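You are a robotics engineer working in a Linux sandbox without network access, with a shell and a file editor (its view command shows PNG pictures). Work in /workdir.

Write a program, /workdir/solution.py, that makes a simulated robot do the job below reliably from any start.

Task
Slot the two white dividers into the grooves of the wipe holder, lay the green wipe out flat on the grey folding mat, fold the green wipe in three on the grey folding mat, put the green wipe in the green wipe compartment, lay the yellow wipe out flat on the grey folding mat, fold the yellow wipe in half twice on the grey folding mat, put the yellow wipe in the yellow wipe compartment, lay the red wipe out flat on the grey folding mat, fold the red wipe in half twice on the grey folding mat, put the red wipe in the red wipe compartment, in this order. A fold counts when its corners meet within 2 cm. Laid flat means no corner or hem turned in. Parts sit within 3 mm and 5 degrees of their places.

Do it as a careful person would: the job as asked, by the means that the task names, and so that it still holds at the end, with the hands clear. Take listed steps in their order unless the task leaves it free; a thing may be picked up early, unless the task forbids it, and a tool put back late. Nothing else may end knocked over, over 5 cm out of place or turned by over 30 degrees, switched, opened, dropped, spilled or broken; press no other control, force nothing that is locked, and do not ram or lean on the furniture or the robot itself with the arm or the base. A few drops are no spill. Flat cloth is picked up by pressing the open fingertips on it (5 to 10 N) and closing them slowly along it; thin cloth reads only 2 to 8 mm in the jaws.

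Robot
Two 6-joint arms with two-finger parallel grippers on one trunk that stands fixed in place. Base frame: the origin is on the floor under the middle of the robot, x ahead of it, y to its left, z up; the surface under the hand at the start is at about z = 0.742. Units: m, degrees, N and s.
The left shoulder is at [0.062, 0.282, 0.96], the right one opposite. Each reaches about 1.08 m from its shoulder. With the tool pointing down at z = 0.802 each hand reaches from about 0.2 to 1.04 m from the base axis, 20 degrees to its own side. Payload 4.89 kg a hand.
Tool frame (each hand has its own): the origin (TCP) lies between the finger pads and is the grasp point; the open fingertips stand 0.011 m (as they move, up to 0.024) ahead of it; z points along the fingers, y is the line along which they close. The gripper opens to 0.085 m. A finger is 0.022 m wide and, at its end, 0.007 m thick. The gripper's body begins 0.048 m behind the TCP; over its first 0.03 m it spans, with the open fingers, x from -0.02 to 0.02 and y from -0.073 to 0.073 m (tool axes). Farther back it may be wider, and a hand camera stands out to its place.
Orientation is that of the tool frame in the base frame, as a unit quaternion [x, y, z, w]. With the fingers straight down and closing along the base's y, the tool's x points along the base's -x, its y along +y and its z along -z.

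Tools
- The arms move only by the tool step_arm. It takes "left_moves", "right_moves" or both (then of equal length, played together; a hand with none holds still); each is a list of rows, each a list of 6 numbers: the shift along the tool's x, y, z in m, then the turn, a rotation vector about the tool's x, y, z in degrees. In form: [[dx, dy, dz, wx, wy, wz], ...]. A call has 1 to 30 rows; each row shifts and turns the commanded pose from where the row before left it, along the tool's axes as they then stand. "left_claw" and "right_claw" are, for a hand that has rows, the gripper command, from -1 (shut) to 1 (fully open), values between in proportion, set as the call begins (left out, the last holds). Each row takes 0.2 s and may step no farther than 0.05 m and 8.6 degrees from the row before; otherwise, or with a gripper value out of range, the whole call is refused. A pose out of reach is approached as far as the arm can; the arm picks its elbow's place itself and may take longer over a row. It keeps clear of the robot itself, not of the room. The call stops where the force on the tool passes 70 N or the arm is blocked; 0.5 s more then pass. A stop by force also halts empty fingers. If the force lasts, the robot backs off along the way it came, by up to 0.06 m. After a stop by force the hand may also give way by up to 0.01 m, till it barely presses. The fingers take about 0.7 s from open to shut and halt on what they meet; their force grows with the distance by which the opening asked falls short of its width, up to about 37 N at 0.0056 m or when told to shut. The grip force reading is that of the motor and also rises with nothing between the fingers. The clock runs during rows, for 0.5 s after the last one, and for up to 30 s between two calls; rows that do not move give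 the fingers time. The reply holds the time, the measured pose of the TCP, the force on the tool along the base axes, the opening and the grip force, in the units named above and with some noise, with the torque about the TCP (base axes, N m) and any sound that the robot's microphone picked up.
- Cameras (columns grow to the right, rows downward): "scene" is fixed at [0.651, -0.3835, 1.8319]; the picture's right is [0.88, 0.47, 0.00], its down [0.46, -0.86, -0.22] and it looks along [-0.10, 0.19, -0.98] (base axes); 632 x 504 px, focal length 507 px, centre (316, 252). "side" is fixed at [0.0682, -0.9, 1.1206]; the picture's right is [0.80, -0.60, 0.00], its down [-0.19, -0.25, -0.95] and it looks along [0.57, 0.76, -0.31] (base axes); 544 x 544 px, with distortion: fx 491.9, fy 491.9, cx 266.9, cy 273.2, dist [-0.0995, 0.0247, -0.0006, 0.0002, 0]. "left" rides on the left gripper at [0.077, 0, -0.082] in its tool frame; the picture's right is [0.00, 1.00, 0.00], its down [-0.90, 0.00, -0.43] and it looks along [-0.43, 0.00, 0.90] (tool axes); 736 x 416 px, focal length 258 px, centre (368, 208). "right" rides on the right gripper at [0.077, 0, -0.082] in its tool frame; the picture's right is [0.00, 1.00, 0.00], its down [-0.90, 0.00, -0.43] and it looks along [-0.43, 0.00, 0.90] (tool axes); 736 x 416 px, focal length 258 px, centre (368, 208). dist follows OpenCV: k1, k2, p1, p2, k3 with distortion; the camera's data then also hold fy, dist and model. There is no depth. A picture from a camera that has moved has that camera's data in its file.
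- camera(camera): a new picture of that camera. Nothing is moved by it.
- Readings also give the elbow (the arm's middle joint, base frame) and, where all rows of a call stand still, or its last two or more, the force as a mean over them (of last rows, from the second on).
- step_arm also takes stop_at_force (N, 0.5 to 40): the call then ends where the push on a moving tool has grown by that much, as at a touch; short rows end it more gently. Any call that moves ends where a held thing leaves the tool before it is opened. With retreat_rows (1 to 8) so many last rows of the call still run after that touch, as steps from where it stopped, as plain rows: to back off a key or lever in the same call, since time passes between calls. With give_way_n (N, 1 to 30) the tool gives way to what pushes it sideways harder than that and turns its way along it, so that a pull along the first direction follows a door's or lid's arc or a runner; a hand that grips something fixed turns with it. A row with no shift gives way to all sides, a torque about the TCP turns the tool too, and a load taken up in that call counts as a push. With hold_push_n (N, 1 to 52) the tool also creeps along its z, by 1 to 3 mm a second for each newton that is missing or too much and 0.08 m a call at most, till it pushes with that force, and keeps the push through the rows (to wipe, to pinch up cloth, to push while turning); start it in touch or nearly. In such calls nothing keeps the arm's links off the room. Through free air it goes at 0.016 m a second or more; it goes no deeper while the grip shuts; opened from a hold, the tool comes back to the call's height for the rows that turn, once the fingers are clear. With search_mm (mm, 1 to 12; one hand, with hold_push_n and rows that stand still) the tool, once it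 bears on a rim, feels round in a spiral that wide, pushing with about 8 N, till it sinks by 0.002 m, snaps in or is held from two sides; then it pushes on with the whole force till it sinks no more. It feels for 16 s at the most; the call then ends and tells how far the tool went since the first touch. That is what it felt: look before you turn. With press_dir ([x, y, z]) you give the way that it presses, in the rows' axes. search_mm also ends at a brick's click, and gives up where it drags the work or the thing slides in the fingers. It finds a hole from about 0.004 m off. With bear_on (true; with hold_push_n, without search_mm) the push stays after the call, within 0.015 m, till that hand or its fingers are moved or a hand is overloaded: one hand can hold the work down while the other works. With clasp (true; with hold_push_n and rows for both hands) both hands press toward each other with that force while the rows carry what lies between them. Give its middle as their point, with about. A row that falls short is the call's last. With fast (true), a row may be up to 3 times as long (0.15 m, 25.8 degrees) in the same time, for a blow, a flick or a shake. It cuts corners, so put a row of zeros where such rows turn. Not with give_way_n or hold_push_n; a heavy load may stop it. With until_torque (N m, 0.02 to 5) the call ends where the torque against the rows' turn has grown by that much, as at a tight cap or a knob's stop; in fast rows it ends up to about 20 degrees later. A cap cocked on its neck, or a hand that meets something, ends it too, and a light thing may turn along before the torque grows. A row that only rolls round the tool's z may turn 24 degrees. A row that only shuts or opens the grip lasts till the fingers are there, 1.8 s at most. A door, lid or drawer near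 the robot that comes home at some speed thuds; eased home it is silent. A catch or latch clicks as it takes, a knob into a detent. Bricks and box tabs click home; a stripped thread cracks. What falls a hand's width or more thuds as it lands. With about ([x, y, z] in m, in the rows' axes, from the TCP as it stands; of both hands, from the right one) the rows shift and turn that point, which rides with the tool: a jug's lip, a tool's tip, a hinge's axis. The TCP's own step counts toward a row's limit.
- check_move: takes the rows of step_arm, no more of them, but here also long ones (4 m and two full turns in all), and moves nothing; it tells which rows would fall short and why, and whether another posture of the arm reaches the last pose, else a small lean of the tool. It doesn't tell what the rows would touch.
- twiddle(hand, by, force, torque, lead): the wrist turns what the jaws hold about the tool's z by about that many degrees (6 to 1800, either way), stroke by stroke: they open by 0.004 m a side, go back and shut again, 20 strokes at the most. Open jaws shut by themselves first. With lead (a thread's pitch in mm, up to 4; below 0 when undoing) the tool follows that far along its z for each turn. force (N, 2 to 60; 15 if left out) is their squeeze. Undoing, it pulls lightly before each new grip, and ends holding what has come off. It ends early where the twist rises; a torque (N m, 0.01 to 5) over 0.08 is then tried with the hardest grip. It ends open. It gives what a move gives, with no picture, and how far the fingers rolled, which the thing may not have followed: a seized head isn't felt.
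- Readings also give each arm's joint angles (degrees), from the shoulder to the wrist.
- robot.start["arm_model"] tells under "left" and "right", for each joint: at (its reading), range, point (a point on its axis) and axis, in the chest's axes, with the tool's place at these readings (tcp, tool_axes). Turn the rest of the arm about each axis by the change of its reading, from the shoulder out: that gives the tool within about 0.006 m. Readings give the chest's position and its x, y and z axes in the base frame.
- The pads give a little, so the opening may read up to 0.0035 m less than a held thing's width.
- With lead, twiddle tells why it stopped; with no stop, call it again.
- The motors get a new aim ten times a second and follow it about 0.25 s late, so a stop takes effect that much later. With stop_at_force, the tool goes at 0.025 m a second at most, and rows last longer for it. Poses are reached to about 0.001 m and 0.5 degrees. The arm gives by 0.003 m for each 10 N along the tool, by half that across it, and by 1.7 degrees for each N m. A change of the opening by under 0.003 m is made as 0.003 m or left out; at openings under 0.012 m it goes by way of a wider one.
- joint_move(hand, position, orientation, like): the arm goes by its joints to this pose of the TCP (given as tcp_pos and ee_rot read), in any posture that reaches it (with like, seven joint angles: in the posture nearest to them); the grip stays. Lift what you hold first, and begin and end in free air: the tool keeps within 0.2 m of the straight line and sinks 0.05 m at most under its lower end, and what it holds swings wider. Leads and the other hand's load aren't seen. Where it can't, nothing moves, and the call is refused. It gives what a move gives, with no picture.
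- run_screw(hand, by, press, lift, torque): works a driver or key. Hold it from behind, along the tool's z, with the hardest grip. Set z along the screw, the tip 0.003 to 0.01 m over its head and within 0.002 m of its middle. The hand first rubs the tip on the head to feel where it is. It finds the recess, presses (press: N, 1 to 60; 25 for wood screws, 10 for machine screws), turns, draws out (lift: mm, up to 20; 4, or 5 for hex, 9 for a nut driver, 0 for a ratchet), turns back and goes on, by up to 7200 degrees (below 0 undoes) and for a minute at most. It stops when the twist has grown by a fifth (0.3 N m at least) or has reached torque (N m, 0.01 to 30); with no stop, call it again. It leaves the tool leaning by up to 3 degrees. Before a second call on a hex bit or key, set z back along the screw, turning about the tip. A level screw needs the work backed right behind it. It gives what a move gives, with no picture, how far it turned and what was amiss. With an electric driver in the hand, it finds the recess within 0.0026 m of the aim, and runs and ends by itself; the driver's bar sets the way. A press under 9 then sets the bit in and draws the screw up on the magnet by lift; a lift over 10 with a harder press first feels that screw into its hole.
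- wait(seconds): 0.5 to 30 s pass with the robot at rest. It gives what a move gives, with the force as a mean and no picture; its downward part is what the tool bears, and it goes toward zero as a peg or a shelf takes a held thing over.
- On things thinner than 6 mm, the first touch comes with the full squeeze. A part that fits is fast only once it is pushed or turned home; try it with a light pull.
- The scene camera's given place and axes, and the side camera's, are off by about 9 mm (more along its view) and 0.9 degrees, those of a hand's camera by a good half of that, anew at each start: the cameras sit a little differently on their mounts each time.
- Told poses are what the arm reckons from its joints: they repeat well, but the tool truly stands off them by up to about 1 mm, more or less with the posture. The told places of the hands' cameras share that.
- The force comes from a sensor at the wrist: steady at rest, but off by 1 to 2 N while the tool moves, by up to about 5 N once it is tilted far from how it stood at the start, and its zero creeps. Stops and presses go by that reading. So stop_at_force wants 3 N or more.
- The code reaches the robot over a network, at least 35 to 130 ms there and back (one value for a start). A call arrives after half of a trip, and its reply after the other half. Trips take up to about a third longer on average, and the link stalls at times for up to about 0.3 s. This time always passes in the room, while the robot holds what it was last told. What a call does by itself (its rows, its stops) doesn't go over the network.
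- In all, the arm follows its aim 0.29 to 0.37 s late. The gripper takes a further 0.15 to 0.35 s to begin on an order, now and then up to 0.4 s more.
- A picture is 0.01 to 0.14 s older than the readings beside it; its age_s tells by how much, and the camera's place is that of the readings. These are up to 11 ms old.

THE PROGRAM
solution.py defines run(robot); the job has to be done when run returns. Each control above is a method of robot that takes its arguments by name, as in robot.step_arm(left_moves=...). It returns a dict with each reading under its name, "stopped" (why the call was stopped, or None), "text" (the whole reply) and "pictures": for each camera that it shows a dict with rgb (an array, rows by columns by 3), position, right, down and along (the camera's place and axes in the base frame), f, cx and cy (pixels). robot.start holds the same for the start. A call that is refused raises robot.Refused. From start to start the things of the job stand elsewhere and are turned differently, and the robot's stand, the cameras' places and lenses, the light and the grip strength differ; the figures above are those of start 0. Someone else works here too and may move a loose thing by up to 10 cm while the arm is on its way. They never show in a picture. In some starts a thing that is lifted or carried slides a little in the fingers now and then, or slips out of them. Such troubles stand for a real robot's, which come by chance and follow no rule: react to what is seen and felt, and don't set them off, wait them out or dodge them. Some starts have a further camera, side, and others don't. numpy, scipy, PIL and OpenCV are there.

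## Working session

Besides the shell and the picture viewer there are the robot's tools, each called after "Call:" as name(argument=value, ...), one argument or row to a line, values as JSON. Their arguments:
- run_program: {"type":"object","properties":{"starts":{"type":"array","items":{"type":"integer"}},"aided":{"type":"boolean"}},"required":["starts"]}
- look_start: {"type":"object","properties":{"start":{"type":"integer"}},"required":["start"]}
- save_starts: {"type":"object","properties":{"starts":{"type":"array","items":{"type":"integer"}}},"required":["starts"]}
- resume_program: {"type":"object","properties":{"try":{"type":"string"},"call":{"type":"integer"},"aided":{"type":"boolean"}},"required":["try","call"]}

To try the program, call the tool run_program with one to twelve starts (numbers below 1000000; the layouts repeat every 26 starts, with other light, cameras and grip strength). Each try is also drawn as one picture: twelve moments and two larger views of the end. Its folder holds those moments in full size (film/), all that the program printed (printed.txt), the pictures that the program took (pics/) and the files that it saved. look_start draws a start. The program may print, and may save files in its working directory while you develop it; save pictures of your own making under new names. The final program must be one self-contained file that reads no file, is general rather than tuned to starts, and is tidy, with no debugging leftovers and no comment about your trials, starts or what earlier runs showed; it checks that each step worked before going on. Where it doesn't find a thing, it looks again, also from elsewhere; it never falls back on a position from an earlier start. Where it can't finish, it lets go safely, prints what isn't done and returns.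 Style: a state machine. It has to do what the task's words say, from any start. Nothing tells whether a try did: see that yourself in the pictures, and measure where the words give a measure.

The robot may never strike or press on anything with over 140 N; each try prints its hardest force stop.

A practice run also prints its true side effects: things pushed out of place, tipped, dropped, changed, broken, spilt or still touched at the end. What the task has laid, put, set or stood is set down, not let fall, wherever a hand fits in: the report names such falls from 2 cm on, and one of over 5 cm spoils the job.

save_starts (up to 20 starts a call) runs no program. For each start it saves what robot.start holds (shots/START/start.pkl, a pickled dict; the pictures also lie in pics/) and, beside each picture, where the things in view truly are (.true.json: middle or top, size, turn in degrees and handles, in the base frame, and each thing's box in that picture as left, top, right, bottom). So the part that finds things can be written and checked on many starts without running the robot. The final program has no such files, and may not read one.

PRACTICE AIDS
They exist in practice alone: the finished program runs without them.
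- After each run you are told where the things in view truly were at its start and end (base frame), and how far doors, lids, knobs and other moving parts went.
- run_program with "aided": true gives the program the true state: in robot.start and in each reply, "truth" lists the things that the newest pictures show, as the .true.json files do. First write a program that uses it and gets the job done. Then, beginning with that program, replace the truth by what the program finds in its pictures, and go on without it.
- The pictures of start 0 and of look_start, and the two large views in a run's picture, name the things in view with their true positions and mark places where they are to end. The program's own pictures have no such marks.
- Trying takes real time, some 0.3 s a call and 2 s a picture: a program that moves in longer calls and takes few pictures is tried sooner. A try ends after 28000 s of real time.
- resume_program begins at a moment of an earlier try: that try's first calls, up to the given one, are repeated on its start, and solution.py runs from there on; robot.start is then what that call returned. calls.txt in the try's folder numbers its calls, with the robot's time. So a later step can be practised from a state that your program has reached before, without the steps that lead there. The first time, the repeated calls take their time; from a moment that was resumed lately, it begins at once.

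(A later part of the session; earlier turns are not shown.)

```bash
cd /workdir; cat src/h_cloth.py
```

```text
# ---------------------------------------------------------------- handling cloth

PLY = 0.001                 # thickness of one layer
BITE = 0.034                # how much cloth a pinch gathers at a hem
PINCH_OPENING = 0.039
HELD = 0.0005               # the jaws read more than this with cloth between them
JAMMED = 0.0055             # and more than this where the gathered cloth stands crosswise between them
RELEASE_LEAN = 45.0         # a flap let go from fingers that lean so far falls forward and unrolls


def tip_shortfall(opening):
    """How far the fingertips stand back from their shut position at this opening."""
    return 0.0567 - np.sqrt(0.057 ** 2 - (opening / 2 - 0.006) ** 2)


def spreading_lean(apart):
    """Hands that work close together lean away from each other."""
    return float(np.interp(apart, (0.10, 0.23), (30.0, 0.0)))


def arc(start, end, low, rise, count):
    """Points on the half ellipse from `start` to `end`; `rise` is its height as a share of its span."""
    return [at((start + end) / 2 - np.cos(a) * (end - start) / 2, low + rise * dist(start, end) * np.sin(a))
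            for a in np.linspace(0.0, np.pi, count + 1)[1:]]


@dataclass(frozen=True)
class Grip:
    """A pinch across an edge of a wipe. The inner finger stays where it is set down on the cloth;
    the outer one runs along the ground and gathers all layers against it."""
    edge: np.ndarray
    inward: np.ndarray
    yaw: float
    layers: int = 1
    lean: float = 0.0       # about the closing line, the fingers pointing along the yaw
    ground: float = MAT_Z
    bite: float = BITE
    spine: bool = False     # the edge is a fold: the inner finger bears down, so that no layer slides under it

    @property
    def opening(self):
        return self.bite + 0.005

    def pose(self, opening):
        """The hand tilts more as it shuts, so that the outer finger stays down."""
        gap = max(opening, 0.006)
        if self.spine:
            slope = 0.3 * self.layers * PLY / (gap + FINGER)
        elif self.layers == 2 and P['drop2']:
            slope = P['drop2'] / (gap + FINGER)
        else:
            slope = max((self.layers + 1) * PLY / (self.opening + FINGER), (self.layers > 1) * 1.15 * self.layers * PLY / (gap + FINGER))
        height = self.ground + slope * (gap / 2 + FINGER) + 0.011 * abs(np.sin(np.radians(self.lean)))
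        lean = np.degrees(np.arcsin(slope)) * self.inward + self.lean * toward(self.yaw)
        pose = Pose.with_tip(at(self.edge + (self.bite - gap / 2) * self.inward, height), self.yaw, lean)
        return pose.shifted(tip_shortfall(opening) * pose.axes[:, 2])


class Cloth:
    """What the hands do with a wipe."""

    def __init__(self, cell):
        self.cell, self.arms = cell, cell.arms

    def fitted(self, hand, grip):
        """The grip, leaned as far as the arm's reach asks for; None if it is out of reach."""
        out = np.sign((grip.edge - self.arms.shoulder[hand][:2]) @ toward(grip.yaw))
        for extra in range(0, 31, 3):
            leaned = replace(grip, lean=grip.lean + out * extra)
            pose = leaned.pose(grip.opening)
            if min(self.arms.spare_reach(hand, p) for p in (pose, pose.raised(0.045))) > 0.01:
                return leaned
            if out * grip.lean < 0:
                break
        return None

    def holds(self, hands):
        return all(self.arms.opening(h) > HELD for h in hands)

    def pinch(self, grips, colour, shape):
        """Takes hold of the wipe, after a last look whether it still lies as `shape` has it."""
        arms = self.arms
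        grips = {h: self.fitted(h, grip) or grip for h, grip in grips.items()}
        spine, thick = any(g.spine for g in grips.values()), any(g.layers > 2 for g in grips.values())
        widest = max(g.opening for g in grips.values())
        poses = {h: grip.pose(widest) for h, grip in grips.items()}
        goals = {h: self.cell.parked(h) for h in HANDS} | {h: pose.raised(0.045) for h, pose in poses.items()}
        self.cell.travel(goals, opening=widest)
        if has_moved(self.cell.look(next(iter(grips))), colour, shape):
            raise StepFailed("the wipe has been moved")
        if arms.move({h: pose.raised(0.005 if thick else 0.003) for h, pose in poses.items()}, step=0.022):
            raise StepFailed("a hand met something above the wipe")
        push = 9.0 if spine else P['push2'] if any(g.layers == 2 for g in grips.values()) else 7.0
        arms.grip(grips, None, rest=2, hold_push_n=push)
        for opening in np.linspace(widest, 0.017, 8 if spine else 4)[1:] if thick else (0.026, 0.013, 0.0):
            lift = {h: arms.aim[h].pos[2] - poses[h].pos[2] for h in grips}
            poses = {h: grip.pose(opening) for h, grip in grips.items()}
            arms.move({h: poses[h].raised(lift[h]) for h in grips}, opening=opening, rest=int(thick), hold_push_n=push)
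        if thick:
            arms.move({h: arms.aim[h].raised(0.004 if spine else P['unload']) for h in grips})
        if max(arms.opening(h) for h in grips) > 0.003:
            arms.grip(grips, 0.0)
        log('PINCH', [(h[0], g.layers, round(g.lean), arms.opening(h)) for h, g in grips.items()])  #DBG
        self.settle(grips, 3 if thick else 1)
        if not self.holds(grips):
            raise StepFailed("the pinch did not catch the wipe")

    def settle(self, hands, tries):
        """Eases the jaws and shuts them again, till the gathered cloth lies flat between them."""
        arms = self.arms
        for _ in range(tries):
            jammed = [h for h in hands if arms.opening(h) > JAMMED]
            if jammed:
                arms.grip(jammed, max(arms.opening(h) for h in jammed) + 0.006)
                arms.grip(jammed, 0.0)
                log('PINCH chew', [arms.opening(h) for h in hands])  #DBG

    def carry(self, paths, **options):
        """Leads the holding hands through their poses."""
        arms = self.arms
        stopped = arms.move({h: [arms.within_reach(h, p) for p in path] for h, path in paths.items()}, **options)
        if not self.holds(paths):
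            raise StepFailed("the wipe slipped from the fingers")
        if stopped and "stop_at_force" not in options:
            raise StepFailed("a hand met something on its way")

    def smooth_off(self, ways, layers):
        """Lets go, and strokes the gathered edge flat with the hind finger."""
        arms, opening = self.arms, 0.05
        arms.grip(ways, opening)
        paths = {}
        for h, way in ways.items():
            here = arms.aim[h]
            level = here.raised(MAT_Z + (layers + 3.5) * PLY - tip_shortfall(opening) - here.tip[2])
            reach = opening / 2 + BITE + 0.006
            paths[h] = [level, level.shifted(at(reach * way, 0.0)), level.shifted(at(reach * way, 0.05))]
        arms.move({h: [arms.within_reach(h, p, level=True) for p in path] for h, path in paths.items()}, step=0.014)

    def draw_out(self, hand):
        """Hangs the wipe from one hand and lays it out aslant across the mat."""
        mat, here = self.cell.mat, self.arms.aim[hand]
        start, end = mat.place((-0.15, -0.10)), mat.place((0.11, 0.15))
        way = unit(end - start)
        yaw = heading(way) - 90
        self.carry({hand: [Pose.with_tip(at(here.tip, MAT_Z + 0.32), here.yaw),
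                           Pose.with_tip(at(start, MAT_Z + 0.39), yaw)]}, ease=4)
        self.carry({hand: [Pose.with_tip(at(start, MAT_Z + 0.33), yaw),
                           Pose.with_tip(at(end, MAT_Z + 0.010), yaw)]}, step=0.04, ease=4)
        self.smooth_off({hand: way}, 4)

    def spread(self):
        """Hangs the wipe taut between both hands and draws it over the table's edge onto the mat."""
        mat, arms = self.cell.mat, self.arms

        def poses(width, lean, *places):
            middle = 0.012 + max(0.0, width / 2 - 0.13)
            yaws = {h: mat.turn - 90 * SIDE[h] for h in HANDS}
            return {h: [Pose.with_tip(at(mat.place((x, middle + SIDE[h] * width / 2)), MAT_Z + z), yaws[h],
                                      lean * toward(yaws[h])) for x, z in places] for h in HANDS}

        width = dist(arms.aim["left"].tip, arms.aim["right"].tip)
        lean = spreading_lean(width)
        paths = poses(width, lean, (-0.12, 0.30), (-0.215, 0.30))
        self.carry({h: [arms.aim[h].raised(0.10)] + paths[h] for h in HANDS}, ease=3)
        self.carry(poses(0.37, lean, (-0.215, 0.30)), step=0.01, stop_at_force=3)
        width = dist(arms.aim["left"].tip, arms.aim["right"].tip) - 0.006
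        log('width', round(width, 3))  #DBG
        self.carry(poses(width, spreading_lean(width), (-0.215, 0.20), (-0.08, 0.12), (0.105, 0.006)), step=0.035, ease=4)
        self.smooth_off({h: toward(mat.turn) for h in HANDS}, 1)

    def stroke(self, hand, start, end):
        """Strokes just above the cloth with the shut fingers, which lays down what stands up."""
        yaw = wrap(heading(end - start) + 90, 180)
        first, last = (Pose.with_tip(at(p, MAT_Z + 3.5 * PLY), yaw) for p in (start, end))
        path = [self.arms.within_reach(hand, p) for p in (first.raised(0.04), first, last, last.raised(0.04))]
        self.cell.travel({hand: path[0], OTHER[hand]: self.cell.parked(OTHER[hand])}, opening=0.0)
        self.arms.move({hand: path[1:]}, step=0.016)

    def flap_path(self, grip, target, lean):
        """The arc on which a pinched edge is turned over till it would lie flat on the target."""
        way = unit(target - grip.edge)
        tips = arc(grip.edge + BITE * grip.inward, target - BITE * way, MAT_Z + (2 * grip.layers + 7) * PLY,
                   0.375 if grip.layers == 1 else P['rise2'], 8)
        return [Pose.with_tip(tip, grip.yaw, grip.lean * toward(grip.yaw) - lean * min(1.0, k / 6) * way)
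                for k, tip in enumerate(tips, 1)]

    def release_lean(self, grips, targets):
        """The largest lean at the end of a flap's arc that the arms reach."""
        for lean in np.arange(RELEASE_LEAN, 0.0, -3.0):
            if all(self.arms.spare_reach(h, self.flap_path(grip, targets[h], lean)[-1]) > 0.04 for h, grip in grips.items()):
                return lean
        return 0.0

    def turn_over(self, grips, targets):
        """Folds the pinched edge over onto the targets, and lets go there."""
        arms, lean, opening = self.arms, self.release_lean(grips, targets), 0.021
        log('lean', lean)  #DBG
        self.carry({h: self.flap_path(grip, targets[h], lean) for h, grip in grips.items()}, step=0.025)
        arms.move({h: arms.aim[h].raised(opening / 2 * np.sin(np.radians(lean))) for h in grips}, opening=opening, rest=1)
        ways = {h: unit(targets[h] - grip.edge) for h, grip in grips.items()}
        arms.move({h: [arms.aim[h].shifted(at(ahead * ways[h], up)) for ahead, up in ((0.025, 0.012), (0.035, 0.06))]
                   for h in grips}, step=0.015)

    def zigzag(self, grips, turns, targets):
        """Folds in three: the pinched hem goes out to the turning points and from there back onto the targets."""
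        out, back, ways, low = {}, {}, {}, MAT_Z + 0.010
        for h, grip in grips.items():
            way = ways[h] = unit(targets[h] - turns[h])
            start, turn, end = grip.edge - BITE * way, turns[h] + BITE * way, targets[h] - BITE * way
            out[h], back[h] = ([Pose.with_tip(tip, grip.yaw, grip.lean * toward(grip.yaw)) for tip in tips]
                               for tips in (arc(start, turn, low, 0.375, 8), arc(turn, end, low, 0.375, 6)))
        self.carry(out, step=0.028)
        self.carry(back, step=0.02)
        self.smooth_off(ways, 3)

    def iron(self, corners, ways, layers):
        """Pats down the corners of a flap: the shut fingers come from behind, tip over what stands up and press it."""
        arms = self.arms

        def poses(*places):
            return {h: [arms.within_reach(h, Pose.with_tip(at(corner - back * ways[h], MAT_Z + layers * PLY + up), arms.aim[h].yaw))
                        for back, up in places] for h, corner in corners.items()}

        arms.move(poses((0.044, 0.045), (0.042, 0.012)), opening=0.0, step=0.025)
        arms.move(poses((0.040, 0.007), (0.024, 0.011), (0.015, 0.007), (0.008, 0.0015)), step=0.009, rest=1)
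        arms.move(poses((0.008, 0.05)), step=0.025)

    def drape_in(self, hand, grip, place, spine_middle):
        """Hangs a folded wipe outside the near wall of a compartment and draws it over the wall onto the floor."""
        here, yaw = self.arms.aim[hand].tip[:2], place.turn + wrap(grip.yaw - heading(-grip.inward))

        def inside(*places):
            return [Pose.with_tip(at(place.place((x, spine_middle[1])), z), yaw) for x, z in places]

        lifted = [Pose.with_tip(at(here - back * grip.inward, z), grip.yaw) for back, z in ((0.03, MAT_Z + 0.08), (0.06, RIM_Z + 0.16))]
        self.carry({hand: lifted + inside((-0.13, RIM_Z + 0.16))}, step=0.035, ease=3)
        dbg_hang(self, hand, 'high %.4f' % self.arms.opening(hand))  #DBG
        self.carry({hand: inside((-0.13, RIM_Z + 0.08), (-0.06, RIM_Z + 0.07), (0.0, RIM_Z + 0.03),
                                 (spine_middle[0] - grip.bite + 0.014, FLOOR_Z + 0.010))}, step=0.022, ease=2)
        self.release({hand: toward(place.turn)})

    def lower_in(self, grips, targets):
        """Carries a strip by its long fold and sets it down on the holder's floor, with that fold on the targets."""
        def poses(*places):
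            return {h: [Pose.with_tip(at(targets[h] + inside * g.inward, z), g.yaw, g.lean * toward(g.yaw)) for inside, z in places]
                    for h, g in grips.items()}

        high = SEATED_TOP + 0.09
        paths = poses((0.065, high))
        self.carry({h: [self.arms.aim[h].shifted(at(-0.015 * g.inward, high - MAT_Z))] + paths[h] for h, g in grips.items()}, step=0.03, ease=3)
        dbg_hang(self, 'right', 'high %.4f %.4f' % (self.arms.opening('left'), self.arms.opening('right')))  #DBG
        self.carry(poses((0.065, FLOOR_Z + 0.05), (0.050, FLOOR_Z + 0.025), (0.036, FLOOR_Z + 0.009)), step=0.018, ease=2)
        dbg_hang(self, 'right', 'laid')  #DBG
        self.release({h: -grip.inward for h, grip in grips.items()})

    def lift_in(self, grips):
        """Carries a strip level between both hands and sets it down where the grips are."""
        there = {h: grip.pose(0.0) for h, grip in grips.items()}
        high = SEATED_TOP + 0.08
        self.carry({h: [self.arms.aim[h].at_height(high), there[h].at_height(high)] for h in grips}, step=0.03, ease=3)
        dbg_hang(self, 'right', 'high %.4f %.4f' % (self.arms.opening('left'), self.arms.opening('right')))  #DBG
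        self.carry({h: [there[h]] for h in grips}, step=0.02, ease=2)
        dbg_hang(self, 'right', 'laid')  #DBG
        self.release({h: -grip.inward for h, grip in grips.items()})

    def release(self, outward):
        arms = self.arms
        arms.move({h: arms.aim[h].shifted(at(0.010 * way, 0.0)) for h, way in outward.items()}, opening=0.034, rest=1)
        arms.move({h: arms.within_reach(h, arms.aim[h].raised(0.08)) for h in outward}, step=0.02)

    def let_go(self):
        """Frees the hands after a mishap. A wipe that hangs from a hand is laid on the mat first."""
        arms = self.arms
        holding = [h for h in HANDS if HELD < arms.opening(h) < 0.02 and arms.aim[h].tip[2] > MAT_Z + 0.03]
        for hand in HANDS:
            if hand not in holding[:1] and arms.opening(hand) < 0.03:
                arms.grip([hand], PINCH_OPENING)
        if holding:
            hand, other = holding[0], OTHER[holding[0]]
            arms.move({other: arms.within_reach(other, arms.aim[other].shifted((0.0, 0.06 * SIDE[other], 0.06)))})
            self.cell.travel({other: self.cell.parked(other)})
            self.draw_out(hand)
```

```bash
cd /workdir; cat src/i_flat.py src/j_fold.py src/k_job.py
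```

```text
# ---------------------------------------------------------------- laying a wipe out flat

KEEP_OUT_MIDDLE, KEEP_OUT_HALF = (0.035, 0.0), (0.215, 0.176)       # the holder with the dividers' rack


class Sheet:
    """A wipe's outline, compared with the quadrilateral that its sides make."""

    def __init__(self, shape):
        self.shape, self.corners = shape, shape.frame_corners()
        following = np.roll(self.corners, -1, axis=0)
        self.sides = np.linalg.norm(following - self.corners, axis=1)
        self.middle = self.corners.mean(axis=0)
        self.missing = np.array([-shape.depth(c) for c in self.corners])
        self.dents = np.array([max(-shape.depth(a + t * (b - a)) for t in np.linspace(0.15, 0.85, 15))
                               for a, b in zip(self.corners, following)])
        diagonals = np.linalg.norm(self.corners[:2] - self.corners[2:], axis=1)
        self.skew = abs(diagonals[0] - diagonals[1])

    def is_open(self):
        return self.sides.min() > 0.85 * WIPE_SIDE and np.ptp(self.sides) < 0.025 and self.dents.max() < 0.015

    def is_flat(self):
        return (self.is_open() and np.ptp(self.sides) < 0.014 and self.skew < 0.02
                and self.dents.max() < 0.007 and self.missing.max() < 0.010)

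    def is_square_to(self, frame):
        return abs(wrap(heading(self.corners[1] - self.corners[0]) - frame.turn, 90)) < 12

    def size_in(self, frame):
        """The lengths of the right and the left side, and those of the near and the far side."""
        near_right, far_right, far_left, near_left = self.in_frame(frame)
        return np.array([(dist(near_right, far_right), dist(near_left, far_left)),
                         (dist(near_right, near_left), dist(far_right, far_left))])

    def in_frame(self, frame):
        """The corners in the order near right, far right, far left, near left."""
        first = np.argmin(frame.local(self.corners).sum(axis=1))
        return np.roll(self.corners, -first, axis=0)


def squareness(corner):
    """From 0 to 1: how much a corner of the outline looks like one of the wipe's own."""
    angle = np.exp(-0.5 * ((corner.angle - 90) / 9) ** 2)
    sharp = np.exp(-0.5 * (max(0.0, corner.blunt - 0.004) / 0.005) ** 2)
    return float(angle * sharp * np.interp(min(corner.lengths), (0.0, 0.05), (0.3, 1.0)))


@dataclass(frozen=True)
class Hold:
    """A place on the outline where a hand may pinch; `along` is the way of the edge there."""
    point: np.ndarray
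    inward: np.ndarray
    along: np.ndarray


def edge_hold(shape, index):
    return Hold(shape.points[index], shape.inward(index), perp(shape.inward(index)))


def corner_hold(corner, side, distance=None):
    along = corner.edges[side]
    return Hold(corner.point + (P['hold'] if distance is None else distance) * along, perp(along) * (1, -1)[side], along)


def pair_grips(first, second, mat):
    """Shares two holds out to the hands, so that spreading turns the wipe over where it can."""
    options = []
    for left, right in ((first, second), (second, first)):
        line = wrap(heading(left.point - right.point) - mat.turn - 90)
        turned_over = sum(np.sign(cross(hold.inward, left.point - right.point)) for hold in (left, right))
        options.append((abs(line) - 12 * turned_over, left, right, line))
    _, left, right, line = min(options, key=lambda option: option[0])
    lean, grips = spreading_lean(dist(left.point, right.point)), {}
    for h, hold in (("left", left), ("right", right)):
        facing = mat.turn + line - 90 * SIDE[h]
        grips[h] = Grip(hold.point, hold.inward, facing + wrap(heading(hold.along) - facing, 180), lean=lean)
    return grips


def spreading_choices(shape, mat):
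    """Pairs of holds by which the wipe may be spread, each with a score."""
    corners = [c for c in shape.corners() if squareness(c) > 0.15]
    for k, a in enumerate(corners):
        for b in corners[:k]:
            way, apart = unit(b.point - a.point), dist(a.point, b.point)
            if apart < WIPE_SIDE + 0.025:
                sides = [int(np.argmax([edge @ w for edge in c.edges])) for c, w in ((a, way), (b, -way))]
                facing = min(a.edges[sides[0]] @ way, -b.edges[sides[1]] @ way)
                score = squareness(a) * squareness(b) * np.interp(facing, (-0.3, 0.9), (0.4, 1.0))
                yield score * (1.0 if sides[0] != sides[1] else 0.7), corner_hold(a, sides[0]), corner_hold(b, sides[1])
        for side, length in enumerate(a.lengths):
            length = min(length, WIPE_SIDE)
            yield (0.45 * squareness(a) * length / WIPE_SIDE, corner_hold(a, side),
                   corner_hold(a, side, length - 0.025))
        for index in range(0, len(shape.points), 15):
            hold = edge_hold(shape, index)
            way, apart = unit(hold.point - a.point), dist(hold.point, a.point)
            side = int(np.argmax([edge @ way for edge in a.edges]))
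            if apart < WIPE_SIDE and abs(hold.along @ way) > 0.5 and shape.depth(hold.point + BITE * hold.inward) > 0.008:
                yield 0.1 * squareness(a) * apart / WIPE_SIDE, corner_hold(a, side), hold


def hanging_choices(shape):
    """Holds by which one hand may take up the wipe: score, hold and the layers to reckon with."""
    for corner in shape.corners():
        if corner.angle > 60 and corner.blunt < 0.012:
            for side, length in enumerate(corner.lengths):
                yield (0.4 + squareness(corner)) * np.interp(length, (0.0, 0.1), (0.7, 1.0)), corner_hold(corner, side, 0.03), 2
    for index in range(0, len(shape.points), 20):
        hold = edge_hold(shape, index)
        outlying = dist(hold.point, shape.middle) / WIPE_SIDE
        if shape.depth(hold.point + BITE * hold.inward) > 0.008:
            yield 0.4 * outlying, hold, 2
        for depth in (0.04, 0.07):
            middle = hold.point + depth * hold.inward
            if shape.depth(middle) > 0.025:
                for way in (hold.inward, hold.along):
                    yield 0.1 * outlying / (1 + 20 * depth), Hold(middle - BITE / 2 * way, way, perp(way)), 0


class Flattener:
    """Lays a crumpled wipe out on the mat, by hanging it from one hand or spreading it between two."""

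    def __init__(self, cell, cloth, colour):
        self.cell, self.cloth, self.colour = cell, cloth, colour
        self.chance = np.random.default_rng(0)
        self.missed = []        # where pinches failed since the wipe was last lifted
        self.areas = []         # of the outlines from which it was spread

    def is_stuck(self, shape):
        """Spreading does not open a wipe whose layers come up together."""
        return len(self.areas) >= 3 and max(*self.areas[-2:], shape.area) < 1.1 * self.areas[-3]

    def placed(self, hand, grip):
        """The grip, set on the ground under it; None where the hand does not fit or reach."""
        holder, middle = self.cell.holder, grip.edge + 0.4 * BITE * grip.inward
        across = Frame(middle, heading(grip.inward))
        hand_corners = holder.local(across.place(rectangle((0.0, 0.0), (0.052, 0.024))))
        if self.cell.mat.local(across.place(rectangle((0.0, 0.0), (0.027, 0.011))))[:, 0].min() < -MAT_HALF[0] - 0.018:
            return None
        if (np.abs(hand_corners - KEEP_OUT_MIDDLE) - KEEP_OUT_HALF).max(axis=1).min() > 0.0:
            return self.cloth.fitted(hand, grip)
        for colour, half in COMPARTMENT_HALF.items():
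            if np.all(np.abs(hand_corners - LABELS[colour]) < half):
                return self.cloth.fitted(hand, replace(grip, ground=FLOOR_Z))
        return None

    def best(self, choices):
        """The best choice of grips that the hands can make; chance keeps it from going round in circles."""
        def worth(choice):
            score, grips = choice
            misses = sum(dist(grip.edge, place) < 0.025 for grip in grips.values() for place in self.missed)
            return score * self.chance.uniform(0.85, 1.15) * 0.4 ** misses

        for score, grips in sorted(choices, key=worth, reverse=True):
            grips = {h: self.placed(h, grip) for h, grip in grips.items()}
            if all(grips.values()):
                log('CHOICE', round(score, 2), [(h[0], self.cell.mat.local(g.edge).round(3), round(g.yaw), g.layers) for h, g in grips.items()])  #DBG
                return grips
        return None

    def take(self, grips, shape):
        self.missed += [grip.edge for grip in grips.values()]
        self.cloth.pinch(grips, self.colour, shape)
        self.missed = []

    def spreading_grips(self, shape):
        choices = []
        for score, first, second in spreading_choices(shape, self.cell.mat):
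            if dist(first.point, second.point) > 0.11:
                grips = pair_grips(first, second, self.cell.mat)
                line = grips["left"].edge - grips["right"].edge
                turned_over = sum(np.sign(cross(grip.inward, line)) for grip in grips.values())
                choices.append((score * (0.8 + 0.1 * turned_over), grips))
        return self.best(choices)

    def spread(self, shape, grips):
        self.take(grips, shape)
        self.areas.append(shape.area)
        self.cloth.spread()

    def draw_out(self, shape):
        choices, top_layer_only = [], self.is_stuck(shape)
        for score, hold, layers in hanging_choices(shape):
            for hand in HANDS:
                azimuth = heading(hold.point - self.cell.arms.shoulder[hand][:2])
                grip = Grip(hold.point, hold.inward, azimuth + wrap(heading(hold.along) - azimuth, 180), layers)
                weight = 1.0 if SIDE[hand] * (self.cell.mat.local(hold.point)[1] + 0.1) > 0 else 0.3
                choices.append((score * weight * (0.01 if top_layer_only and layers else 1.0), {hand: grip}))
        grips = self.best(choices)
        if grips is None:
            raise StepFailed("no hand can get at the wipe")
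        self.take(grips, shape)
        self.areas = []
        self.cloth.draw_out(*grips)

    def stroke_corners(self, sheet):
        for corner, missing in zip(sheet.corners, sheet.missing):
            if missing > 0.007:
                way = unit(corner - sheet.middle)
                hand = "left" if self.cell.mat.local(corner)[1] > 0 else "right"
                self.cloth.stroke(hand, corner - (2 * missing + 0.035) * way, corner + 0.008 * way)


# ---------------------------------------------------------------- folding and putting away

# A wipe's size along the mat's x and y, as shares of its side: flat, and after each fold.
IN_THREE = ((1.0, 1.0), (1 / 3, 1.0))
IN_HALF_TWICE = ((1.0, 1.0), (1 / 2, 1.0), (1 / 2, 1 / 2))
FOLDS = {"green": IN_THREE, "yellow": IN_HALF_TWICE, "red": IN_HALF_TWICE}
UNGATHERED = 0.0896         # of a folded square, from its lowest hem to the finger that pinches its last fold


class Folder:
    """Folds a wipe that lies flat on the mat and puts it in its compartment."""

    def __init__(self, cell, cloth, colour):
        self.cell, self.cloth, self.colour = cell, cloth, colour
        self.side = WIPE_SIDE
        self.hems_far = True        # whether the first fold has laid the hems on the far side
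        self.lowest_hem = None      # two points of the hem that the last fold has covered

    def has_size(self, sheet, folds, frame):
        """Whether the outline is that of the wipe after so many true folds."""
        excess = sheet.size_in(frame) - self.side * np.array(FOLDS[self.colour][folds])[:, None]
        log('SIZE', folds, (1000 * excess).round().tolist(), 'miss', (1000 * sheet.missing).round(), 'dent', (1000 * sheet.dents).round())  #DBG
        return -0.02 < excess.min() and excess.max() < 0.025 and sheet.missing.max() < 0.025 and sheet.dents.max() < 0.015

    def edge_grips(self, left, right, inward, inset, **kind):
        """Grips for both hands on the edge between two corners."""
        along = unit(right - left)
        inward = perp(along) * np.sign(perp(along) @ inward)
        lean = spreading_lean(dist(left, right) - 2 * inset)
        grips = {"left": Grip(left + inset * along, inward, wrap(heading(along)), lean=lean, **kind),
                 "right": Grip(right - inset * along, inward, wrap(heading(-along)), lean=lean, **kind)}
        return {h: self.cloth.fitted(h, grip) or grip for h, grip in grips.items()}

    def plan_across(self, sheet, from_near, share, beyond):
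        """Grips, their targets and the corners' targets that bring the near or the far hem over this share of the wipe."""
        near_right, far_right, far_left, near_left = sheet.in_frame(self.cell.mat)
        hem, opposite = np.array([near_left, near_right]), np.array([far_left, far_right])
        if not from_near:
            hem, opposite = opposite, hem
        way = unit((opposite - hem).sum(axis=0))
        left, right = hem + share * (opposite - hem) + beyond * way
        grips = self.edge_grips(*hem, way, P['inset'])
        targets = [{h: (left + right) / 2 + SIDE[h] * half * unit(left - right) for h in HANDS}
                   for half in (dist(grips["left"].edge, grips["right"].edge) / 2, dist(*hem) / 2 - 0.012)]
        return grips, *targets

    def plan_sideways(self, sheet):
        """The same for the left hand, which brings the right end of a halved wipe onto the left end."""
        near_right, far_right, far_left, near_left = sheet.in_frame(self.cell.mat)
        right, left = unit(far_right - near_right), unit(far_left - near_left)
        start, end, from_hems = (far_right, far_left, -1.0) if self.hems_far else (near_right, near_left, 1.0)
        grip = Grip(start + from_hems * P['second'] * right, perp(right), heading(right), 2)
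        targets = [{"left": end + from_hems * inset * left + P['beyond2'] * perp(left)} for inset in (P['second'] + P['aside'], 0.012)]
        return {"left": self.cloth.fitted("left", grip) or grip}, *targets

    def fold(self, sheet, folds):
        """Makes the fold that comes after so many folds."""
        if folds == 0:
            self.side = sheet.sides.mean()
        if FOLDS[self.colour] is IN_THREE:
            self.fold_in_three(sheet)
        elif folds == 0:
            plans = [self.plan_across(sheet, from_near, 1.0, P['beyond1']) for from_near in (True, False)]
            self.hems_far = self.cloth.release_lean(*plans[0][:2]) >= min(P['least_lean'], self.cloth.release_lean(*plans[1][:2]))
            self.fold_in_half(sheet, *plans[0 if self.hems_far else 1])
        else:
            self.lowest_hem = sheet.in_frame(self.cell.mat)[2:]
            self.fold_in_half(sheet, *self.plan_sideways(sheet))

    def fold_in_three(self, sheet):
        grips, turns, _ = self.plan_across(sheet, True, 4 / 3, -0.004)
        _, targets, corners = self.plan_across(sheet, True, 2 / 3, 0.0)
        self.cloth.pinch(grips, self.colour, sheet.shape)
        self.cloth.zigzag(grips, turns, targets)
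        dbg_now(self.cell, self.colour, 'turned')  #DBG
        self.cloth.iron(corners, {h: unit(targets[h] - turns[h]) for h in grips}, 3)

    def fold_in_half(self, sheet, grips, targets, corners):
        layers = max(grip.layers for grip in grips.values())
        self.cloth.pinch(grips, self.colour, sheet.shape)
        if layers > 1 and min(self.cell.arms.opening(h) for h in grips) < P['least']:
            raise FoldSpoiled("the pinch did not catch all layers")
        self.cloth.turn_over(grips, targets)
        dbg_now(self.cell, self.colour, 'turned')  #DBG
        self.cloth.iron(corners, {h: unit(targets[h] - grip.edge) for h, grip in grips.items()}, 2 * layers)

    def stow(self, sheet):
        if FOLDS[self.colour] is IN_THREE:
            self.stow_strip(sheet)
        else:
            self.stow_square(sheet)

    def stow_strip(self, sheet):
        """Both hands take the strip by its ends and set it down in its compartment."""
        near_right, far_right, far_left, near_left = sheet.in_frame(self.cell.mat)
        place = self.compartment()
        if P['long']:
            depth = sheet.size_in(self.cell.mat)[0].mean()
            grips = self.edge_grips(near_left, near_right, sheet.middle - near_left, P['green_inset'], layers=3, spine=True, bite=0.05)
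            self.cloth.pinch(grips, self.colour, sheet.shape)
            dbg_now(self.cell, self.colour, 'pinched')  #DBG
            half = dist(grips["left"].edge, grips["right"].edge) / 2
            self.cloth.lower_in({h: replace(g, inward=toward(place.turn), yaw=place.turn - 90 * SIDE[h]) for h, g in grips.items()},
                                {h: place.place((-depth / 2, SIDE[h] * half)) for h in HANDS})
            return
        ends = {"left": (near_left + far_left) / 2, "right": (near_right + far_right) / 2}
        leftward, half = unit(ends["left"] - ends["right"]), dist(*ends.values()) / 2
        self.cloth.pinch({h: Grip(ends[h], -SIDE[h] * leftward, heading(leftward) - 90, 3, bite=P['gbite']) for h in HANDS}, self.colour, sheet.shape)
        dbg_now(self.cell, self.colour, 'pinched')  #DBG
        self.cloth.lift_in({h: Grip(place.place((0.0, SIDE[h] * half)), place.direction((0.0, -SIDE[h])), place.turn, 3,
                                    ground=FLOOR_Z + 0.002, bite=P['gbite']) for h in HANDS})

    def stow_square(self, sheet):
        """The right hand takes the square by its last fold and draws it into its compartment."""
        near_right, far_right, far_left, near_left = sheet.in_frame(self.cell.mat)
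        along, aside = unit(far_right - near_right), -P['spine'] if self.hems_far else P['spine']
        edge = (near_right + far_right) / 2 + aside * along
        width, to_lowest_hem = (abs(cross(unit(a - b), edge - b)) for a, b in ((far_left, near_left), self.lowest_hem))
        bite = (to_lowest_hem if abs(to_lowest_hem - width) < 0.012 else width) - UNGATHERED
        log('PINCH bite %.1f width %.1f' % (1000 * bite, 1000 * width))  #DBG
        grip = Grip(edge, perp(along), heading(along), 4, bite=bite, spine=True)
        self.cloth.pinch({"right": grip}, self.colour, sheet.shape)
        dbg_now(self.cell, self.colour, 'pinched')  #DBG
        self.cloth.drape_in("right", grip, self.compartment(), (width / 2, aside))

    def compartment(self):
        return Frame(self.cell.holder.place(LABELS[self.colour]), self.cell.holder.turn)

    def is_stowed(self):
        """Whether the wipe lies folded within the walls of its compartment."""
        place = self.compartment()
        view = self.cell.look_at("right", place.origin, 0.30)
        dbg_fold(self.cell, self.colour, 'STOWED')  #DBG
        shape, whole = wipe_shape(view, self.colour, self.cell.holder, place.origin, 0.25, FLOOR_Z + 0.005)
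        if not whole:
            return False
        beyond = (np.abs(place.local(shape.points)) - COMPARTMENT_HALF[self.colour]).max()
        log('BEYOND', round(1000 * beyond), (1000 * place.local(shape.middle)).round())  #DBG
        return self.has_size(Sheet(shape), -1, place) and beyond < 0.008


# ---------------------------------------------------------------- the job

class State(Enum):
    SURVEY = auto()
    CHECK_SLOT = auto()
    TAKE_DIVIDER = auto()
    SLOT_DIVIDER = auto()
    INSPECT_WIPE = auto()
    DRAW_OUT = auto()
    SPREAD = auto()
    STROKE = auto()
    FOLD = auto()
    STOW = auto()
    CHECK_STOWED = auto()
    DONE = auto()
    GIVE_UP = auto()


# How often a state may be entered for one divider or wipe, and where to go on when it fails.
LIMITS = {State.SURVEY: (3, State.SURVEY),
          State.CHECK_SLOT: (10, State.CHECK_SLOT),
          State.TAKE_DIVIDER: (6, State.CHECK_SLOT),
          State.SLOT_DIVIDER: (6, State.CHECK_SLOT),
          State.INSPECT_WIPE: (P['looks'], State.INSPECT_WIPE),
          State.DRAW_OUT: (15, State.INSPECT_WIPE),
          State.SPREAD: (25, State.INSPECT_WIPE),
          State.STROKE: (12, State.INSPECT_WIPE),
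          State.FOLD: (14, State.INSPECT_WIPE),
          State.STOW: (8, State.INSPECT_WIPE),
          State.CHECK_STOWED: (8, State.CHECK_STOWED)}


class Job:
    """The state machine. Each state's method does one step and returns the next state."""

    def __init__(self, robot):
        self.cell = Cell(robot)
        self.cloth, self.dividers = Cloth(self.cell), Dividers(self.cell)
        self.slots, self.colours = list(range(len(SLOTS))), list(FOLDS)
        self.visits = Counter()
        self.previous = None
        self.flattener = self.folder = self.sheet = self.grips = None
        self.folds = 0

    def run(self, state=State.SURVEY):
        while state in LIMITS:
            limit, on_failure = LIMITS[state]
            self.visits[state] += 1
            if self.visits[state] > limit:
                break
            log('STATE', state.name, self.colours[:1], round(self.cell.arms.reading['t']))  #DBG
            try:
                following = getattr(self, state.name.lower())()
            except (StepFailed, self.cell.robot.Refused) as failure:
                print(f"{state.name.lower().replace('_', ' ')}: {failure}")
                log('FAILED', failure)  #DBG
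                self.free_hands()
                self.folds = 0 if isinstance(failure, FoldSpoiled) else self.folds
                following = on_failure
            self.previous, state = state, following
        self.finish()

    def free_hands(self):
        try:
            if self.slots:
                self.dividers.let_go()
            else:
                self.cloth.let_go()
        except (StepFailed, self.cell.robot.Refused) as failure:
            print(f"letting go: {failure}")

    def finish(self):
        self.free_hands()
        try:
            self.cell.travel({h: self.cell.parked(h) for h in HANDS})
        except (StepFailed, self.cell.robot.Refused) as failure:
            print(f"parking: {failure}")
        left_over = [f"divider {k + 1}" for k in self.slots] + [f"the {colour} wipe" for colour in self.colours]
        print("Not done: " + ", ".join(left_over) if left_over else "Done.")
        log('END', left_over, round(self.cell.arms.reading['t']))  #DBG

    def next_thing(self):
        self.visits.clear()
        if self.slots:
            return State.TAKE_DIVIDER
        if not self.colours:
            return State.DONE
        self.flattener = Flattener(self.cell, self.cloth, self.colours[0])
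        self.folder = Folder(self.cell, self.cloth, self.colours[0])
        self.folds = 0
        return State.INSPECT_WIPE

    def survey(self):
        self.cell.survey()
        return self.next_thing()

    def take_divider(self):
        self.dividers.pick(self.dividers.locate())
        return State.SLOT_DIVIDER

    def slot_divider(self):
        self.dividers.insert(self.slots[0], self.visits[State.SLOT_DIVIDER] - 1)
        return State.CHECK_SLOT

    def check_slot(self):
        if not self.dividers.is_seated(self.slots[0]):
            return State.TAKE_DIVIDER
        self.slots.pop(0)
        return self.next_thing()

    def find_wipe(self):
        """The wipe's outline: over the mat first, then all over the table, and from close by."""
        cell, colour = self.cell, self.colours[0]
        for hand, place in (("left", (0.0, 0.0)), ("left", (0.1, 0.3)), ("right", (0.05, -0.35)), ("left", (0.3, 0.0))):
            view = cell.look_at(hand, cell.mat.place(place), 0.45)
            shape, whole = wipe_shape(view, colour, cell.holder, cell.mat.origin)
            if whole and dist(shape.middle, cell.mat.origin) < 0.15:
                return shape
            shape, _ = wipe_shape(view, colour, cell.holder, cell.mat.place((0.15, 0.0)), 0.6)
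            if shape:
                hand = "left" if cell.mat.local(shape.middle)[1] > -0.1 else "right"
                view = cell.look_at(hand, shape.middle, 0.36, heading(shape.middle - cell.arms.shoulder[hand][:2]))
                shape, _ = wipe_shape(view, colour, cell.holder, shape.middle, 0.3)
                if shape:
                    return shape
        raise StepFailed(f"the {colour} wipe was not found")

    def inspect_wipe(self):
        mat, shape = self.cell.mat, self.find_wipe()
        dbg_fold(self.cell, self.colours[0], f'look{self.folds}')  #DBG
        sheet = self.sheet = Sheet(shape)
        on_mat = np.all(np.abs(mat.local(shape.points)) < np.add(MAT_HALF, 0.004))
        while self.folds and not self.folder.has_size(sheet, self.folds, mat):
            self.folds = self.folds - 1 if self.previous is State.FOLD else 0
        if self.folds:
            return State.FOLD if self.folds < len(FOLDS[self.colours[0]]) - 1 else State.STOW
        log('SHEET', (1000 * sheet.sides).round(), 'miss', (1000 * sheet.missing).round(), 'dent', (1000 * sheet.dents).round(), round(1000 * sheet.skew), on_mat)  #DBG
        if sheet.is_flat() and on_mat and sheet.is_square_to(mat):
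            return State.FOLD
        if sheet.is_open() and on_mat and 0.010 <= sheet.missing.max() < 0.035 and self.previous is not State.STROKE:
            return State.STROKE
        if dist(shape.middle, mat.origin) > 0.2 or self.flattener.is_stuck(shape):
            return State.DRAW_OUT
        self.grips = self.flattener.spreading_grips(shape)
        return State.SPREAD if self.grips else State.DRAW_OUT

    def draw_out(self):
        self.flattener.draw_out(self.sheet.shape)
        return State.INSPECT_WIPE

    def spread(self):
        self.flattener.spread(self.sheet.shape, self.grips)
        return State.INSPECT_WIPE

    def stroke(self):
        self.flattener.stroke_corners(self.sheet)
        return State.INSPECT_WIPE

    def fold(self):
        self.folds += 1
        self.folder.fold(self.sheet, self.folds - 1)
        return State.INSPECT_WIPE

    def stow(self):
        self.folder.stow(self.sheet)
        return State.CHECK_STOWED

    def check_stowed(self):
        if not self.folder.is_stowed() and P['redo']:
            self.folds = 0
            return State.INSPECT_WIPE
        self.colours.pop(0)
        return self.next_thing()


def run(robot):
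    Job(robot).run()
```

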